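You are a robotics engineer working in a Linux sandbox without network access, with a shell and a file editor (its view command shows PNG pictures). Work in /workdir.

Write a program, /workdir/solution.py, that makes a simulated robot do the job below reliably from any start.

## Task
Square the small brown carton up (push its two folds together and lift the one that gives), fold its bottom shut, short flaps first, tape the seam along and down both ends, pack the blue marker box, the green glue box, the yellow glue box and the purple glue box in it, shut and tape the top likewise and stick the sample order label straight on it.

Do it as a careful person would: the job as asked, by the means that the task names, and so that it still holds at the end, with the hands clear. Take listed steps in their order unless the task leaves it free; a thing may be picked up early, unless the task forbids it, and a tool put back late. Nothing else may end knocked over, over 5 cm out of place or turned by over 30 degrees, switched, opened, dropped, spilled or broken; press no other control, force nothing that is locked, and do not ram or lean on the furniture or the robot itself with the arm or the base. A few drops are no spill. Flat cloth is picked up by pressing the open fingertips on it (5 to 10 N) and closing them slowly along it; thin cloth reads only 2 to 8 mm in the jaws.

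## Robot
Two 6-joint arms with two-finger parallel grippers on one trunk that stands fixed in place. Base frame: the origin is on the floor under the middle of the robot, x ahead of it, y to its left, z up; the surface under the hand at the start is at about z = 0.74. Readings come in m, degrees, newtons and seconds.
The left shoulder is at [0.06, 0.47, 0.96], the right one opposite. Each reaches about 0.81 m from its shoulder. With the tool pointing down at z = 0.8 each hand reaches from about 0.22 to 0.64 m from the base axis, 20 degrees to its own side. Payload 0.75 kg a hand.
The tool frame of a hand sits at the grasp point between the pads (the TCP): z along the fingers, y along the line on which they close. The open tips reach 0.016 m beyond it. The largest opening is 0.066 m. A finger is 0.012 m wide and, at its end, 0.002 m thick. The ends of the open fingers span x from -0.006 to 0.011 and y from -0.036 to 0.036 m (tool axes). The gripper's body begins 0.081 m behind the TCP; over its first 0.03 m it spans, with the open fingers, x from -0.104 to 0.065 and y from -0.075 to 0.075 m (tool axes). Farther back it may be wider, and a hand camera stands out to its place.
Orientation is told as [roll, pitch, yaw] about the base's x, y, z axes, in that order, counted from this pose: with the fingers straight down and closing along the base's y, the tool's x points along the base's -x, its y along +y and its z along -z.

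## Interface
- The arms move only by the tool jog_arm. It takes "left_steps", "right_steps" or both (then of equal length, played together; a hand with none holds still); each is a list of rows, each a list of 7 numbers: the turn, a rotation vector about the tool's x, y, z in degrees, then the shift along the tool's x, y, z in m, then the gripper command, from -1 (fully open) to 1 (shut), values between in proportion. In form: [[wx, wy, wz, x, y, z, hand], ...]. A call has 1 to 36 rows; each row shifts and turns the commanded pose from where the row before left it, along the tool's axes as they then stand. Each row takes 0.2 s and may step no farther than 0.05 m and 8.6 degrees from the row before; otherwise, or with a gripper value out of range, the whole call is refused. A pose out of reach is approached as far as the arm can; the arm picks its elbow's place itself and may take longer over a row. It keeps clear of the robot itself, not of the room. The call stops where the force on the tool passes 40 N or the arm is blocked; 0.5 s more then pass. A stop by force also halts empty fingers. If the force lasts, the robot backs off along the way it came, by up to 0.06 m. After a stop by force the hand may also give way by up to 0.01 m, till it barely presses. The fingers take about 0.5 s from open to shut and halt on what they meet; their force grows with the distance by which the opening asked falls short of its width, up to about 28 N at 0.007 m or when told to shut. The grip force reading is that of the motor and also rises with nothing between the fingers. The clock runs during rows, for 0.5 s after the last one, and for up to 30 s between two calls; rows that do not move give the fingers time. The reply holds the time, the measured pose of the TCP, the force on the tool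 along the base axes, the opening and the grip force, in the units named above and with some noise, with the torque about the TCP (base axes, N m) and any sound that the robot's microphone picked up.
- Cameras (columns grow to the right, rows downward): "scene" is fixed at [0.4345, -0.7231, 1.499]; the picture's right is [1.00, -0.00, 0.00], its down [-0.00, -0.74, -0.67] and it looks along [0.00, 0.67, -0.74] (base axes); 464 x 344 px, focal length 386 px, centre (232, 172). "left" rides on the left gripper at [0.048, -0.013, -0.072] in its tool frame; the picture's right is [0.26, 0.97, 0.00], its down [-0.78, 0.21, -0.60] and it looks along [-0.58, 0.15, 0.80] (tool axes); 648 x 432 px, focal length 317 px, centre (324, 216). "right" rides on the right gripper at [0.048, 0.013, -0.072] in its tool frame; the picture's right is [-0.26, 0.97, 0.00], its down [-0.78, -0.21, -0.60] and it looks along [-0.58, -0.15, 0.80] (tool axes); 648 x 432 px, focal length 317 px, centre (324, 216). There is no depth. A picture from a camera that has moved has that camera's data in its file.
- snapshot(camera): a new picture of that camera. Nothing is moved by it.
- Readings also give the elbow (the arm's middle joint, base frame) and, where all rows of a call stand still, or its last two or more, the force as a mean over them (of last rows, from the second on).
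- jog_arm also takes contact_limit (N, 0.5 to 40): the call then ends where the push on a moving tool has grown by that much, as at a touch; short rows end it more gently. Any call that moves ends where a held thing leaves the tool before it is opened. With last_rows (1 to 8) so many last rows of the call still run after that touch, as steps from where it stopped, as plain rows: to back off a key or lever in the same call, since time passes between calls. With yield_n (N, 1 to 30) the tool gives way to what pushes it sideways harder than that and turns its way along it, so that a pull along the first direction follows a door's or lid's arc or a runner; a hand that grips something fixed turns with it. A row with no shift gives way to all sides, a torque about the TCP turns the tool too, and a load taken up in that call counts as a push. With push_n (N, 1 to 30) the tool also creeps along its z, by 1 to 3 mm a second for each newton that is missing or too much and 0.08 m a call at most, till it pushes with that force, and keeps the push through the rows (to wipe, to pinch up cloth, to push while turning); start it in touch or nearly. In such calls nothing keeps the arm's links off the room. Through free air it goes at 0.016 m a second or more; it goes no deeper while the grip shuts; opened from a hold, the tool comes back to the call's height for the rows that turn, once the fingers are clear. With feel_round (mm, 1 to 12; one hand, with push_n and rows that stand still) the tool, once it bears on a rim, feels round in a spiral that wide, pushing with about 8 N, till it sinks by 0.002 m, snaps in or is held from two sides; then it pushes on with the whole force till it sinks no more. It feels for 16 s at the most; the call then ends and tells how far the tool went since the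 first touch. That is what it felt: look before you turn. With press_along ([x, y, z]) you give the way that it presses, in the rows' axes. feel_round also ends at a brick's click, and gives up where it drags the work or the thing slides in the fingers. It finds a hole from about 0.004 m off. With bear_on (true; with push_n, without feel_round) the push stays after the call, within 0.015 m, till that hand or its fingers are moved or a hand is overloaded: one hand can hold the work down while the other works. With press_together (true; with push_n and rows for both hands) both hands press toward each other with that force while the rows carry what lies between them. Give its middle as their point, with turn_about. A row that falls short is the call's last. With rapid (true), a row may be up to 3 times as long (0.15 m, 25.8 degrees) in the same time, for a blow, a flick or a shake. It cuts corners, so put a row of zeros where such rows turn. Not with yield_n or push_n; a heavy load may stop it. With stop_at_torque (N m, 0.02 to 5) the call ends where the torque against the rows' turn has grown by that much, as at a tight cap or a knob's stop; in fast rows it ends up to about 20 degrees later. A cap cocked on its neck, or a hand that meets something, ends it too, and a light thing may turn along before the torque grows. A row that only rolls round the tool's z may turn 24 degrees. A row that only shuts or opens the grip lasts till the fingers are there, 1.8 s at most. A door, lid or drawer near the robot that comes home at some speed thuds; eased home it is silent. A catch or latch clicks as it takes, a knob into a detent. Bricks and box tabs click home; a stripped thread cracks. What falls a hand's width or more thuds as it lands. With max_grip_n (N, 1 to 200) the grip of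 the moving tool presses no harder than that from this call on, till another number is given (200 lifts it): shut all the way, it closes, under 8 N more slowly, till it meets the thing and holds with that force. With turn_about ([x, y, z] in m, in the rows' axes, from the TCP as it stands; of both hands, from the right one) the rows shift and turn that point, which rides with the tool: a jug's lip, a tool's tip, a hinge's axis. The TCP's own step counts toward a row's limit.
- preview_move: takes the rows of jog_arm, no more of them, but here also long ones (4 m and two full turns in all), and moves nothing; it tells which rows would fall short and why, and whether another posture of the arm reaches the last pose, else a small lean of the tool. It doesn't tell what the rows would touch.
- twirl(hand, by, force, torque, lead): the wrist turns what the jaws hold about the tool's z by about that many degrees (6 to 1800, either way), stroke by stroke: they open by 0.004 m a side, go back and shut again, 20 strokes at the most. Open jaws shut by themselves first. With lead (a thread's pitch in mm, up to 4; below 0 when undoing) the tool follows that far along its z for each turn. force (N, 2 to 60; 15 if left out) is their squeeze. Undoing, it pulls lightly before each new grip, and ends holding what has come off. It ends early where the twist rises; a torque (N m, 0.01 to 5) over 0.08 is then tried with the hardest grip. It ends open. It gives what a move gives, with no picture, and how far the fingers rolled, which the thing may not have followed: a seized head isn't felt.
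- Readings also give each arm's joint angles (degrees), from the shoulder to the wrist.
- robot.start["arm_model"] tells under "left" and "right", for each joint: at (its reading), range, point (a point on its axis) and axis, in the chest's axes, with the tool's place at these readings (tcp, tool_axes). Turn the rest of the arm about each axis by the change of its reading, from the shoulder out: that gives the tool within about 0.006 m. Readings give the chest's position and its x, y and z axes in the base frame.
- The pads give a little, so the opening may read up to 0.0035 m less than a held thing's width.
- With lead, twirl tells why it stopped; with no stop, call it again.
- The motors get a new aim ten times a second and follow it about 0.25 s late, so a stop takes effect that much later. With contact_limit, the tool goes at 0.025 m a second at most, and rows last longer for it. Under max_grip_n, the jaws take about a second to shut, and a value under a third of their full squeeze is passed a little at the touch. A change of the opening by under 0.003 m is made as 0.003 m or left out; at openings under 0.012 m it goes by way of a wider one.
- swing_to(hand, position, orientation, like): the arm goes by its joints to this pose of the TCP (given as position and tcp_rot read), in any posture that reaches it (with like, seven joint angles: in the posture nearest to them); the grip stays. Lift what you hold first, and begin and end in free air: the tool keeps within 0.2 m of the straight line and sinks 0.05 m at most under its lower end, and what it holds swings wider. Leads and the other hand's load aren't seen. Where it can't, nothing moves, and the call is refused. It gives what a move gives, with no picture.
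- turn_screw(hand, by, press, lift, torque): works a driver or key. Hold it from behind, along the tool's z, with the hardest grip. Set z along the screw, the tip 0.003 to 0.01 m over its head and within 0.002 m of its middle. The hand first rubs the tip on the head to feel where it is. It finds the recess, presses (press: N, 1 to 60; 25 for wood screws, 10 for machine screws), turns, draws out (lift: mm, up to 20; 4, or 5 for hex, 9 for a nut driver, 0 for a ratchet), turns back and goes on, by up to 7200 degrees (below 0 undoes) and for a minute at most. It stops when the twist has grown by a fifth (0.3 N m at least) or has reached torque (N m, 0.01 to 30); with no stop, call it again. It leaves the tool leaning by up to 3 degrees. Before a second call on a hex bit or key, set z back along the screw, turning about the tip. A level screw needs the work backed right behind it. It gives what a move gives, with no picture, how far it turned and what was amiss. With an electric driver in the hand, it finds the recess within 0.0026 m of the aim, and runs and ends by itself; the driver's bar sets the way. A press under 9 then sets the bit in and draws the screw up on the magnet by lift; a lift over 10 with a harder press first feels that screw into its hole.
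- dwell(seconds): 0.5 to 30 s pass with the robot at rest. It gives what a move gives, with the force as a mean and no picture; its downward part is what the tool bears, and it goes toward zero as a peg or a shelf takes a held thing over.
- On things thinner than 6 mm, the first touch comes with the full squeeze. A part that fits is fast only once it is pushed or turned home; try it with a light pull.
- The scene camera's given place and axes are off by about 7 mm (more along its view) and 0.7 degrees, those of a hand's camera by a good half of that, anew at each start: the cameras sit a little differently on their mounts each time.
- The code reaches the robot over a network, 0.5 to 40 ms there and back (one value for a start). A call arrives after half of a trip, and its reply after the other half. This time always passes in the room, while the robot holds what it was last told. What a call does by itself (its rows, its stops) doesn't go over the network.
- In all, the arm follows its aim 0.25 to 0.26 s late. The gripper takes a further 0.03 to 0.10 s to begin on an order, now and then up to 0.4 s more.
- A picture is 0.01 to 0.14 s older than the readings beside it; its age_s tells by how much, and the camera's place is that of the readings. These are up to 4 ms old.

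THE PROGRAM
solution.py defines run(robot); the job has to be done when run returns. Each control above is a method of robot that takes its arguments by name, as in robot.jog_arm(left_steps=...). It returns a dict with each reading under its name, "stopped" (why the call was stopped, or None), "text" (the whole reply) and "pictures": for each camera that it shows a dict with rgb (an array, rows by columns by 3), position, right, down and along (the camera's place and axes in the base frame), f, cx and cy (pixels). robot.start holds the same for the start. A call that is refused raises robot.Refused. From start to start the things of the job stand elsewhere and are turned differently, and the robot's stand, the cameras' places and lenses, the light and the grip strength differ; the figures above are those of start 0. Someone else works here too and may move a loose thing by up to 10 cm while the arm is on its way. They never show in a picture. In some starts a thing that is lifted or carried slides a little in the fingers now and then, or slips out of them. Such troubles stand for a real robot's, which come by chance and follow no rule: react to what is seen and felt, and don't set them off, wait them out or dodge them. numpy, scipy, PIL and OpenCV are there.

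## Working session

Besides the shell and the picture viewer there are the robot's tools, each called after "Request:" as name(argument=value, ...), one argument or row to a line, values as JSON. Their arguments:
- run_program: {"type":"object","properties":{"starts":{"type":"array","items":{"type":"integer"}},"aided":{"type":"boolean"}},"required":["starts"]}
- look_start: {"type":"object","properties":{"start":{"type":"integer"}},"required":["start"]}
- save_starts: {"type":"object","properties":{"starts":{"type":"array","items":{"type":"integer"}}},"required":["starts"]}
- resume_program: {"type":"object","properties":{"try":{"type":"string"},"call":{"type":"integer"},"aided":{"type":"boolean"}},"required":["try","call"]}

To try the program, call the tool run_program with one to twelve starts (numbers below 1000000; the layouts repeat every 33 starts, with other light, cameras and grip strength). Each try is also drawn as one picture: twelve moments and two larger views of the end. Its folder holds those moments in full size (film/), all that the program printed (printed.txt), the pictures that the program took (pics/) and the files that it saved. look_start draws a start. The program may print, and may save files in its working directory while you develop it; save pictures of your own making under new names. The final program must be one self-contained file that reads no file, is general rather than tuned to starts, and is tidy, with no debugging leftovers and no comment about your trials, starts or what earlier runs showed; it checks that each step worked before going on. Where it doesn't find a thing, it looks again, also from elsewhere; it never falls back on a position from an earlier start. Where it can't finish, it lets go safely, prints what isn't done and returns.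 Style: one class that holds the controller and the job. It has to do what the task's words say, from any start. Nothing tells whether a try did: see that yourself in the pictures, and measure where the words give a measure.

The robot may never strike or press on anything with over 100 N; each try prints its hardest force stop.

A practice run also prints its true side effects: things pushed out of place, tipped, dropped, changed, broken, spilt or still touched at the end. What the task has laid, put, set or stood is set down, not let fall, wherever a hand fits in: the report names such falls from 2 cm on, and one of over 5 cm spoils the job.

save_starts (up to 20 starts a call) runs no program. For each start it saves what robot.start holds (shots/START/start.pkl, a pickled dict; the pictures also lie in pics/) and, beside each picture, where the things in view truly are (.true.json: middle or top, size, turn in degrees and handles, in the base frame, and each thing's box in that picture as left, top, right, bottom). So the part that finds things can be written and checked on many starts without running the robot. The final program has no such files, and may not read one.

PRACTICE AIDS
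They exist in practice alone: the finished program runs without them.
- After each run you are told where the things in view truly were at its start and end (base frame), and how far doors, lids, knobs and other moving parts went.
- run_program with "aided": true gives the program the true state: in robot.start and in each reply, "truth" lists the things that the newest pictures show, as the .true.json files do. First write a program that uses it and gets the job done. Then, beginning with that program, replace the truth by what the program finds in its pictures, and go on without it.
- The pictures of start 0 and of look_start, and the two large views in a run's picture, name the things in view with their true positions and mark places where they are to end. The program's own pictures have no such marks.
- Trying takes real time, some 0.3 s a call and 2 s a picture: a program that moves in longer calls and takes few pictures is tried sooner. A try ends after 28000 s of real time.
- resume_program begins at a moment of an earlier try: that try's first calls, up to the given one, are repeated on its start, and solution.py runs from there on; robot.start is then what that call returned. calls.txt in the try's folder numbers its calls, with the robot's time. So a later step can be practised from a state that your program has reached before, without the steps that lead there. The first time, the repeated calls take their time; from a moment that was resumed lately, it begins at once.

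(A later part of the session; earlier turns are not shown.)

```bash
cd /workdir && ls && wc -l src/*
```

```text
an1.py
an2.py
an3.py
an4.py
an5.py
an6.py
an7.py
an8.py
an9.py
b.sh
ba.py
cl.py
cq.py
crop.py
ctl0.py
dev.py
dry.py
ed.py
ex
film.py
go.sh
kin.py
layouts.pkl
lib.py
lst.py
mk.py
mont.py
o.sh
old
ov.py
pics
rs.py
runs
sh.sh
shots
solution.py
src
start0
sv.py
svl.py
t_b.py
t_br.py
t_c4.py
t_c5.py
t_c6.py
t_cal.py
t_cal2.py
t_cal3.py
t_col.py
t_design.py
t_e2.py
t_ev.py
t_f.py
t_fm.py
t_g.py
t_g2.py
t_g3.py
t_in.py
t_k.py
t_k2.py
t_l.py
t_li.py
t_m.py
t_p.py
t_q.py
t_r.py
t_s.py
t_tp.py
t_v.py
t_w.py
t_wb.py
t_wb2.py
t_x.py
t_y.py
t_z.py
top.py
v
vt.py
   76 src/00_head.py
  167 src/05_math.py
  114 src/06_solid.py
   68 src/07_calibration.py
  168 src/08_vision.py
  197 src/10_motion.py
  136 src/20_plan.py
  161 src/30_see.py
  203 src/40_boxes.py
  289 src/50_carton.py
  113 src/60_tape.py
   96 src/70_label.py
   77 src/80_job.py
    4 src/99_run.py
 1869 total
```

```bash
cd /workdir && cat src/00_head* src/05_math* src/06_solid* src/10_motion*
```

```text
"""Square up a carton, tape its bottom, pack four boxes, tape its top and label it."""
from contextlib import suppress
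from functools import partial
from itertools import combinations, product
from types import SimpleNamespace

import cv2
import numpy as np
from scipy.optimize import least_squares
from scipy.sparse import csgraph
from scipy.spatial.transform import Rotation

X, Y, Z = np.eye(3)
HANDS = LEFT, RIGHT = 'left', 'right'
SIDE, OTHER = {LEFT: 1., RIGHT: -1.}, {LEFT: RIGHT, RIGHT: LEFT}
TABLE = .74
TRIES = 8

# The arms. Angles are in degrees, lengths in metres.
SHOULDER = {h: np.array([.06, .47 * SIDE[h], .96]) for h in HANDS}
JOINT_SIGN = {LEFT: np.array([-1., 1, 1, -1, 1, -1]), RIGHT: np.ones(6)}
JOINT_MIN = np.array([-175., -104, 2, -175, -105, -175])
JOINT_MAX = np.array([175., 70, 178, 175, 126, 175])
UPPER_ARM, FOREARM, HAND_LENGTH = np.array([.0595, 0, .3]), .3, .2
TOOL_DOWN = np.diag([-1., 1, -1])
FRICTION = np.array([.19, .98, .40, .16, .20, .20])
SAG = np.array([0, .27, .10, .45, .30, 0])
ARM_MASSES, SHOULDER_TORQUE = np.array([1.26, 1.18, .485]), 14.
OPEN, TIP = .066, .016
GIVE = np.array([.29, .15, .13, .7, .45, 3.6])

# Spheres that fill a hand, in the tool's axes: x, y, z, radius, and the jaw that they ride on.
HAND_SPHERES = np.array([(0, jaw * y, z, r, jaw) for jaw in (-1, 1) for y, z, r in (
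    (.001, .011, .005), (.004, -.003, .009), (.008, -.022, .015), (.013, -.052, .024))]
    + [(0, y, -.093, .023, 0) for y in (-.058, -.02, .02, .058)]
    + [(.042, y, -.094, .024, 0) for y in (-.012, .012)]
    + [(x, 0, -.125, .033, 0) for x in (-.045, -.083)] + [(0, 0, z, .037, 0) for z in (-.13, -.17, -.21)])
CUBE = np.array(list(product((-.5, .5), repeat=3)))

# Postures that show the table from many sides, and the spread of each arm's errors.
SURVEY = np.array([[-8., 3, 81, 29, 105, 50], [-35, -27, 154, 85, 57, 115], [-42, -41, 138, 83, 70, 122],
                   [-14, 25, 68, 87, 106, 68], [31, 14, 68, 33, 109, 40], [29, 36, 66, 5, 71, -92],
                   [65, 12, 87, -58, 88, -87], [65, -38, 139, -91, 22, -133], [70, -8, 130, -121, 30, -111],
                   [68, -18, 132, -41, 45, -3], [13, -13, 100, 14, 88, 13]])
SPREAD = np.array([1.5, .7, .7, 4, 2, 3, .003, .003, .003, .4, .4, .01, .004, .004, .004, .4, .4, .4])
REST = np.array([13., -13, 90, 0, 88, 13])

# The things. The carton's length, width and height are those between its creases.
LENGTH, WIDTH, HEIGHT, BOARD = .24, .17, .101, .0035
LONG_FLAP, SHORT_FLAP = .087, .082
BOXES = {'yellow': (.11, .053, .028), 'purple': (.11, .053, .028), 'green': (.102, .042, .042), 'blue': (.14, .04, .04)}
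LABEL, DROOP, FEEDER, FEEDER_TOP = (.114, .076, .0005), 13, (.12, .118, .075), .816
ROLLER, SLANTS = np.array([.1415, -.0505, 0]), (50, 42, 34, 28, 22, 14, 6)
EMPTY = SimpleNamespace(points=np.zeros((1, 3)), width=0, mass=0, tip=TIP * Z)

# Where the carton is best shut and best packed.
SEALING, FILLING = np.array([.37, -.05, -20]), np.array([.38, .025, -25])

# For each box: its place and yaw in the carton, its roll, the tool's tilt, and by how much the fingers open to let it go.
PACKING = {'yellow': ((0, .04, 0), 0, 18, 0, .006), 'purple': ((.045, -.03, 0), -90, 0, 22, .006),
           'green': ((-.011, -.028, 0), -90, 0, 22, .005), 'blue': ((-.01, -.006, .041), -90, 0, 22, .02)}

# After each box: between which marks along the carton the middles of boxes must lie, for the next box and the short flaps.
MARKS = {'yellow': [('yellow', -.008, .008)], 'purple': [('purple', .038, .058)],
         'green': [('purple', 0, .034), ('green', -.023, 0)], 'blue': [('blue', -.016, -.003)]}

# The stages of the carton, with the angles of its walls, long flaps and short flaps, and how far they may be off in each stance.
STAGES = [('flat', 2, 0, 0), ('lying', 25, 0, 0), ('lying', 50, 0, 0), ('lying', 85, 0, 0),
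          *((stance, 90, *flaps) for stance in ('upended', 'upright') for flaps in ((0, 0), (0, 100), (52, 100), (90, 100)))]
LOOSENESS = {'flat': [.01] * 5, 'lying': [10, 3, 3, 3, 3], 'upended': [3, 15, 15, 15, 15], 'upright': [.5, 15, 15, 15, 15]}

# Colours: least and most hue, and least saturation.
COLOURS = {'brown': (15, 47, .2), 'orange': (12, 42, .42), 'yellow': (43, 70, .22), 'green': (120, 180, .17),
           'purple': (250, 330, .14), 'blue': (200, 240, .35), 'table': (180, 225, .13)}
CELL = .005
GRID = np.stack(np.meshgrid(np.arange(.1, 1.05, CELL), np.arange(-.75, .75, CELL), indexing='ij'), -1)


class Trouble(Exception):
    """A step did not work."""


# ---- Geometry


def sin(a):
    return np.sin(np.radians(a))


def cos(a):
    return np.cos(np.radians(a))


def atan(y, x):
    return np.degrees(np.arctan2(y, x))


def wrap(a, period=360.):
    return (a + period / 2) % period - period / 2


def norm(v):
    return np.sqrt(np.sum(np.square(v), axis=-1))


def unit(v):
    return np.asarray(v, float) / (norm(v)[..., None] + 1e-12)


def spin(axis, a):
    R, i, j = np.zeros(np.shape(a) + (3, 3)), (axis + 1) % 3, (axis + 2) % 3
    R[..., axis, axis], R[..., i, i], R[..., j, i] = 1, cos(a), sin(a)
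    R[..., j, j], R[..., i, j] = R[..., i, i], -R[..., j, i]
    return R


rx, ry, rz = (partial(spin, axis) for axis in range(3))


def rot(vector):
    return cv2.Rodrigues(np.radians(vector))[0]


def rotvec(R):
    return np.degrees(cv2.Rodrigues(R)[0].ravel())


def frame(z, x):
    """The axes whose z is given and whose x is as near as can be to the given one."""
    z = unit(z)
    x = unit(np.asarray(x, float) - z * np.dot(x, z))
    return np.column_stack([x, np.cross(z, x), z])


def pose(p=(0, 0, 0), R=np.eye(3)):
    T = np.zeros(R.shape[:-2] + (4, 4))
    T[..., :3, :3], T[..., :3, 3], T[..., 3, 3] = R, p, 1
    return T


def screw(figures):
    """A pose from a shift and a rotation vector."""
    return pose(figures[:3], rot(figures[3:]))


def flat_pose(x, y, yaw, z=TABLE):
    return pose([x, y, z], rz(yaw))


def heading(T):
    return atan(T[1, 0], T[0, 0])


def inverse(T):
    return pose(-T[:3, :3].T @ T[:3, 3], T[:3, :3].T)


def carry(T, points):
    points = np.asarray(points, float)
    return points @ T[..., :3, :3].swapaxes(-1, -2) + (T[..., None, :3, 3] if points.ndim > 1 else T[..., :3, 3])


def shifted(T, step):
    return pose(T[:3, 3] + step, T[:3, :3])


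def turned(T, vector, about):
    R = rot(vector)
    return pose(about - R @ about, R) @ T


def blend(A, B, t):
    return pose(A[:3, 3] + t * (B[:3, 3] - A[:3, 3]), A[:3, :3] @ rot(t * rotvec(A[:3, :3].T @ B[:3, :3])))


def apart(A, B):
    return norm(A[:3, 3] - B[:3, 3]), norm(rotvec(A[:3, :3].T @ B[:3, :3]))


def pointing(way, tilt):
    """The tool's axes when it points down, tilted toward a level direction, with the camera underneath."""
    return frame(way * sin(tilt) - Z * cos(tilt), -way * cos(tilt) - Z * sin(tilt))


def tips(p, R):
    """The tool's pose with the ends of its fingers at a point."""
    return pose(p - R[:, 2] * TIP, R)


def corner(p, R):
    """The tool's pose with the front corners of its fingers at a point."""
    return tips(p + R[:, 0] * .006, R)


# ---- The arms


def arm_model(hand, errors=np.zeros(18)):
    """An arm with errors in the zeros of its joints, in the mount of its shoulder and in that of its camera."""
    return SimpleNamespace(sign=JOINT_SIGN[hand], zero=errors[:6], lens=screw(errors[12:]),
                           base=shifted(screw(errors[6:12]), SHOULDER[hand]))


def chain(arm, q):
    """The tool's pose, the joints' axes and a point on each of them, for one posture or many."""
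    q = np.moveaxis((q + arm.zero) * arm.sign, -1, 0)
    waist = arm.base[:3, :3] @ rz(q[0])
    upper, fore = waist @ ry(q[1]), waist @ ry(q[1] + q[2])
    rolled = fore @ rz(q[3])
    tool = rolled @ ry(q[4]) @ rz(q[5])
    elbow = arm.base[:3, 3] + upper @ UPPER_ARM
    shoulder, wrist = np.broadcast_to(arm.base[:3, 3], elbow.shape), elbow + fore[..., 2] * FOREARM
    axes = np.stack([waist[..., 2], waist[..., 1], waist[..., 1], fore[..., 2], rolled[..., 1], tool[..., 2]], -2)
    return (pose(wrist + tool[..., 2] * HAND_LENGTH, tool), axes * arm.sign[:, None],
            np.stack([shoulder] * 2 + [elbow] + [wrist] * 3, -2))


def forward(arm, q):
    return chain(arm, q)[0]


def postures(arm, T):
    """Both postures, with the elbow up, for one pose of the tool or many. Those out of reach hold NaN."""
    T = inverse(arm.base) @ T
    x, y, z = np.moveaxis(T[..., :3, 3] - T[..., :3, 2] * HAND_LENGTH, -1, 0)
    upper, offset = norm(UPPER_ARM), atan(UPPER_ARM[0], UPPER_ARM[2])
    c = (x * x + y * y + z * z - upper ** 2 - FOREARM ** 2) / (2 * upper * FOREARM)
    bend = np.degrees(np.arccos(np.where(np.abs(c) < 1, c, np.nan)))
    q1, q3 = atan(y, x), bend + offset
    q2 = atan(np.hypot(x, y), z) - atan(FOREARM * sin(bend), upper + FOREARM * c) - offset
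    M = (rz(q1) @ ry(q2 + q3)).swapaxes(-1, -2) @ T[..., :3, :3]
    q = np.stack([q1, q2, q3, atan(M[..., 1, 2], M[..., 0, 2]), atan(norm(M[..., :2, 2]), M[..., 2, 2]),
                  atan(M[..., 2, 1], -M[..., 2, 0])], -1)
    return wrap(np.array([q, q * [1, 1, 1, 1, -1, 1] + [0, 0, 0, 180, 0, 180]]) * arm.sign - arm.zero)


def leeway(q):
    """How many degrees a posture keeps from the joints' ends and from the stretched arm."""
    return np.nan_to_num(np.minimum(np.minimum(q - JOINT_MIN, JOINT_MAX - q).min(-1), (q[..., 2] - 11) / 4), nan=-1)


def nearest_posture(arm, T, q):
    return min((p for p in postures(arm, T) if leeway(p) > 0), key=lambda p: np.abs(p - q).sum(), default=None)


# ---- Solids


def cuboid(T, size, centre=(0, 0, 0)):
    return carry(T, CUBE * size + centre)


def block(low, high):
    return np.where(CUBE < 0, low, high)


def beads(corners, spacing=.03):
    """Points that fill a cuboid."""
    edges = corners[[4, 2, 1]] - corners[0]
    return corners[0] + np.array(list(product(*(np.linspace(0, 1, int(n) + 2) for n in norm(edges) / spacing)))) @ edges


def distance(points, cuboids):
    """From each point to the nearest of the cuboids."""
    cuboids = np.asarray(cuboids)
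    edges = cuboids[:, [4, 2, 1]] - cuboids[:, :1]
    axes, middles = unit(edges), cuboids.mean(1)[:, None]
    out = np.abs(points @ axes.reshape(-1, 3).T - np.sum(axes * middles, -1).ravel()) - norm(edges).ravel() / 2
    return norm(np.maximum(out, 0).reshape(*points.shape[:-1], -1, 3)).min(-1)


def spheres(arm, q, gap=OPEN, held=np.zeros((0, 3))):
    """Centres and radii of spheres that fill what the hand holds, the hand and, as the last eight, the arm."""
    T, _, origins = chain(arm, q)
    shoulder, elbow, wrist = (origins[..., k, None, :] for k in (1, 2, 3))
    share = np.array([[.0], [.25], [.5], [.72]])
    own = np.vstack([held, HAND_SPHERES[:, :3] + HAND_SPHERES[:, 4:] * gap / 2 * Y])
    return (np.concatenate([carry(T, own), shoulder + share * (elbow - shoulder), elbow + share * (wrist - elbow)], -2),
            np.r_[np.zeros(len(held)), HAND_SPHERES[:, 3], [.045] * 4, [.035] * 4])


def between(a, b):
    """The least distance between two sets of spheres."""
    squares = norm(a[0])[..., None] ** 2 + norm(b[0])[..., None, :] ** 2 - 2 * a[0] @ b[0].swapaxes(-1, -2)
    return (np.sqrt(np.abs(squares)) - a[1][:, None] - b[1]).min((-1, -2))


def disc(T, radius, thickness, centre):
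    return [cuboid(T @ pose(centre, rz(a)), (2 * radius, 2 * radius * np.tan(np.pi / 16), thickness))
            for a in np.arange(0, 180, 22.5)]


# ---- The shapes of the things: for each colour, the corners of some cuboids. Their figures begin with x, y and yaw.


def resting(name, figures):
    return flat_pose(*figures, {'gun': TABLE + .029, 'label': FEEDER_TOP}.get(name, TABLE))


def posed_shape(name, T):
    if name == 'gun':
        leader = [cuboid(T @ pose((.109, -.012, 0), rz(-60)), (.1, .002, .048)), cuboid(T, (.02, .02, .048), ROLLER)]
        return {'orange': disc(T, .0545, .048, (.039, .0075, 0)) + leader,
                'blue': [cuboid(T, (.118, .024, .03), (-.094, -.017, 0))] + disc(T, .037, .001, (.039, .0075, .025))}
    if name == 'label':
        return {'white': [cuboid(T, LABEL)]}
    return {name: [cuboid(T, BOXES[name], BOXES[name][2] / 2 * Z)]}


def resting_shape(name, figures):
    return posed_shape(name, resting(name, figures))


def gun_grasp(slant, turn=0.):
    return pose([-.055, -.017, -.003], rz(turn) @ pointing(-X, -slant))


def label_grasp(turn, dip, yaw, x=0., z=0.):
    return pose((x, 0, z), ry(dip) @ rz(yaw)) @ tips(np.zeros(3), frame(X, -turn * Y))


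def gun_solids(T):
    return [cuboid(T, (.13, .024, .03), (-.088, -.017, 0)), cuboid(T, (.104, .104, .058), (.039, .0075, 0)),
            cuboid(T @ pose((.117, -.035, 0), rz(-15)), (.074, .04, .058))]


def leaflet_solids(points):
    """The leaflet leans back by 35 degrees behind the work. It is placed by the points that were seen on it."""
    x, y, z = points[(np.abs(points - (.8, 0, .91)) < (.25, .6, .08)).all(1)].T
    if len(x) < 20:
        return [block([.62, -.4, 0], [2, .4, 1.02])]
    foot = x - (z - TABLE) * sin(35) / cos(35)
    line = least_squares(lambda c: c[0] + c[1] * y - foot, [np.median(foot), 0], loss='cauchy', f_scale=.005)
    middle = np.percentile(y[np.abs(line.fun) <= np.median(np.abs(line.fun))], [1, 99]).mean()
    return [cuboid(flat_pose(line.x @ [1, middle], middle, -atan(line.x[1], 1)) @ pose(R=ry(35)), (.03, .5, .34), (.01, 0, .17))]


def carton_pose(stance, figures):
    """The middle of the carton's tube, with x along its length and z toward the end that is to be shut."""
    x, y, yaw, shear = figures[:4]
    if stance in ('flat', 'lying'):
        return flat_pose(x, y, yaw, TABLE + BOARD + WIDTH / 2 * sin(shear) + .003 * cos(shear) ** 2) @ pose(R=rx(90))
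    return flat_pose(x, y, yaw, TABLE + HEIGHT / 2 + (LONG_FLAP if stance == 'upended' else BOARD / 2))


def carton_shape(stance, figures):
    """After the angle between its walls come those of the flaps at -y, +x, +y and -x, counted inward."""
    T, side = carton_pose(stance, figures), WIDTH * rz(figures[3]) @ X
    corners, parts = [a * LENGTH * X + b * side for a, b in ((-.5, -.5), (.5, -.5), (.5, .5), (-.5, .5))], []
    for k, angle in enumerate(figures[4:]):
        a, b = corners[k], corners[(k + 1) % 4]
        wall = T @ pose((a + b) / 2, frame(Z, b - a))
        flap, hinge = (SHORT_FLAP, HEIGHT / 2 - BOARD) if k % 2 else (LONG_FLAP, HEIGHT / 2)
        below = 0 if stance == 'upright' else flap + hinge - HEIGHT / 2
        parts += [cuboid(wall, (norm(b - a) + BOARD, BOARD, HEIGHT + below), (0, -BOARD / 2, -below / 2)),
                  cuboid(wall @ pose((0, -BOARD / 2, hinge), rx(-angle)), (norm(b - a) - BOARD, BOARD, flap), flap / 2 * Z)]
    return {'brown': parts + [cuboid(T, (LENGTH, WIDTH, BOARD), -HEIGHT / 2 * Z)] * (stance == 'upright')}


class Packer:
    """The controller and the job."""

    def __init__(self, robot):
        self.robot = robot
        self.reply = robot.start
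        self.heard = ''
        self.tries = 0
        self.random = np.random.default_rng(0)

        # The arms: their models, what they were told, and what they hold and push.
        self.nominal = {h: arm_model(h) for h in HANDS}
        self.arm = dict(self.nominal)
        self.aim = {h: self.read(h) for h in HANDS}
        self.adrift = {h: True for h in HANDS}
        self.goal = {h: self.joints(h) for h in HANDS}
        self.lead = {h: np.zeros(6) for h in HANDS}
        self.trim = {h: np.zeros(6) for h in HANDS}
        self.gap = {h: OPEN for h in HANDS}
        self.push = {h: np.zeros(3) for h in HANDS}
        self.held = {h: None for h in HANDS}

        # Planning: whether motions are only thought through and need room to spare, the wrists' postures and what may be touched.
        self.rehearsal, self.wary = False, 0
        self.flip = {}
        self.touching = ()

        # The room: the figures of the things, and the cuboids that fill them and the furniture.
        self.white, self.mount, self.lens = {}, {}, pose()
        self.stance = 'flat'
        self.place = {}
        self.world = {'table': [block([-1, -2, 0], [2, 2, TABLE])], 'stand': [block([-1, -.65, 0], [.182, .65, .838])],
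                      'leaflet': leaflet_solids(np.zeros((0, 3)))}
        self.table = None
        self.zones = []
        self.home = {}
        self.doubtful, self.alarms = set(), set()

    # ---- Readings and motion

    def call(self, name, **arguments):
        if self.rehearsal:
            return None
        reply = getattr(self.robot, name)(**arguments)
        self.heard += ''.join(line for line in reply['text'].splitlines() if line.startswith('heard'))
        if 'left_position' in reply:
            self.reply = reply
        return reply

    def expect(self, good, trouble):
        if not (good or self.rehearsal):
            raise Trouble(trouble)

    def require(self, test, trouble):
        """A condition that is only tested in a rehearsal."""
        if self.rehearsal and not test():
            raise Trouble(trouble)

    def listen(self, sound, trouble):
        """Expect a sound since the last time."""
        heard, self.heard = self.heard, ''
        self.expect(sound in heard, trouble)

    def read(self, hand):
        R = Rotation.from_euler('xyz', self.reply[hand + '_tcp_rot'], degrees=True).as_matrix() @ TOOL_DOWN
        return pose(self.reply[hand + '_position'], R)

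    def joints(self, hand):
        return np.delete(self.reply[hand + '_joint angles'], 2)

    def target(self, hand):
        return forward(self.arm[hand], self.goal[hand])

    def tool(self, hand):
        """Where the tool truly is."""
        if self.rehearsal:
            return self.target(hand)
        q = self.joints(hand)
        return forward(self.arm[hand], q) @ inverse(forward(self.nominal[hand], q)) @ self.read(hand)

    def opening(self, hand):
        return self.reply[hand + '_finger_gap']

    def command(self, hand):
        """The pose to ask for so that the arm gets to its goal despite friction, sag and load, and pushes as it should."""
        T, axes, origins = chain(self.arm[hand], self.goal[hand])
        held = self.held[hand] or EMPTY
        own, load, pushing = (np.sum(axes * np.cross(point - origins, force), axis=1) for point, force in (
            (origins[3] + .08 * T[:3, 2], 9.81 * Z), (carry(T, held.points.mean(0)), 9.81 * held.mass * Z),
            (carry(T, held.tip), self.push[hand])))
        q = self.goal[hand] + FRICTION * self.lead[hand] + self.trim[hand]
        return forward(self.nominal[hand], np.clip(q + SAG * own + GIVE * (load + pushing), JOINT_MIN + .1, JOINT_MAX - .1))

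    def play(self, paths, hold=1, gaps=None, pushes=None, **options):
        """Follow lists of joint angles, one for each row, while the openings and the pushes go over to new ones."""
        if self.rehearsal:
            return self.imagine(paths, gaps or {})
        count = max(len(p) for p in paths.values()) + hold
        gaps = {h: (self.gap[h], (gaps or {}).get(h, self.gap[h])) for h in paths}
        pushes = {h: (self.push[h], (pushes or {}).get(h, self.push[h])) for h in paths}
        for first in range(0, count, 36):
            steps = {}
            for hand, path in paths.items():
                rows = steps[hand + '_steps'] = []
                for k in range(first, min(first + 36, count)):
                    q = path[min(k, len(path) - 1)]
                    step, self.goal[hand] = q - self.goal[hand], q
                    share = min(1, (k + 1) / len(path))
                    self.gap[hand], self.push[hand] = (a + share * (b - a) for a, b in (gaps[hand], pushes[hand]))
                    self.lead[hand] = np.clip(self.lead[hand] + step / .06, -1, 1)
                    self.trim[hand] = self.trim[hand] * np.exp(-np.abs(step).max() / 15)
                    aim = self.command(hand)
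                    far, turn = apart(self.aim[hand], aim)
                    aim = blend(self.aim[hand], aim, 1 / max(1, far / .0495, turn / 8.5))
                    row, self.aim[hand] = inverse(self.aim[hand]) @ aim, aim
                    shut = float(np.clip(1 - 2 * self.gap[hand] / OPEN, -1, 1))
                    rows.append([*rotvec(row[:3, :3]).tolist(), *row[:3, 3].tolist(), shut])
            stopped = self.call('jog_arm', **steps, **options)['stopped']
            if stopped:
                for hand in HANDS:
                    self.adopt(hand)
                raise Trouble(stopped)
        return None

    def adopt(self, hand):
        """After a stop, go on from where the arm has got to."""
        self.goal[hand], self.lead[hand], self.trim[hand] = self.joints(hand), np.zeros(6), np.zeros(6)
        self.push[hand], self.adrift[hand] = np.zeros(3), True
        self.aim[hand] = self.command(hand)

    def move(self, *marks, speed=.12, turn=30., **options):
        """Take the tools along straight lines through marks, each of which has a pose for one hand or both."""
        poses = {h: [self.target(h)] for h in HANDS if any(h in mark for mark in marks)}
        for mark in marks:
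            legs = {h: (way[-1], mark.get(h, way[-1])) for h, way in poses.items()}
            seconds = max(max(far / speed, angle / turn) for far, angle in (apart(*leg) for leg in legs.values()))
            rows = int(seconds / .2 - 1e-6) + 1
            for hand, way in poses.items():
                way += [blend(*legs[hand], (k + 1) / rows) for k in range(rows)]
        paths = {}
        for hand, way in poses.items():
            path = min(postures(self.arm[hand], np.array(way)), key=lambda q: np.abs(q[0] - self.goal[hand]).sum())
            if leeway(path[1:]).min() < 0 or np.abs(np.diff(path, axis=0)).max() > 30:
                raise Trouble(f'the {hand} arm cannot follow its way')
            paths[hand] = path[1:]
        self.play(paths, **options)

    def probe(self, mark):
        """A slow move that should touch nothing, and stops if it does."""
        self.move(mark, speed=.025, contact_limit=min(16 + 4 * self.tries, 40))

    def shift(self, steps, **options):
        self.move({h: shifted(self.target(h), step) for h, step in steps.items()}, **options)

    def sweep(self, ways):
        """Take the arms through lists of joint angles."""
        paths = {}
        for hand, way in ways.items():
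            paths[hand], start = [], self.goal[hand]
            for end in way:
                marks = forward(self.arm[hand], np.linspace(start, end, 9))
                far, angle = np.max([apart(a, b) for a, b in zip(marks, marks[1:])], axis=0) * 8
                rows = int(max(far / .04, angle / 7.5, np.abs(end - start).max() / 9) * (1.5 if self.held[hand] else 1)) + 1
                paths[hand] += list(np.linspace(start, end, rows + 1)[1:])
                start = end
        self.play(paths)

    def settle(self, *hands, tolerance=.0015):
        """In free air, take out what is left between the goal and the arm."""
        for _ in range(3):
            off = [h for h in hands if apart(self.tool(h), self.target(h))[0] > tolerance]
            if not off:
                return
            for hand in off:
                q = nearest_posture(self.arm[hand], self.tool(hand), self.goal[hand])
                error = self.goal[hand] - (self.joints(hand) if q is None or abs(q[4]) < 15 else q)
                wrong = np.abs(error) > tolerance * np.array([45, 45, 60, 100, 100, 200])
                behind = np.sign(error) == np.sign(self.lead[hand])
                self.trim[hand] = self.trim[hand] + wrong * error * np.where(behind, 1, .5)
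                self.lead[hand] = np.where(wrong, np.sign(error), self.lead[hand])
            self.play({h: [self.goal[h]] for h in off})

    def anchor(self, hand):
        """In free air, make the robot's commanded pose known again."""
        aim = self.command(hand)
        angles = Rotation.from_matrix(aim[:3, :3] @ TOOL_DOWN).as_euler('xyz', degrees=True)
        like = np.insert(self.goal[hand], 2, 0)
        self.call('swing_to', hand=hand, position=aim[:3, 3].tolist(), orientation=angles.tolist(), like=like.tolist())
        self.aim[hand], self.adrift[hand] = aim, False

    def grip(self, gaps, force=200):
        self.play({h: [self.goal[h]] for h in gaps}, hold=5, gaps=gaps, **{'max_grip_n': force} if force else {})

    def press(self, pushes):
        self.play({h: [self.goal[h]] * 4 for h in pushes}, pushes=pushes)
```

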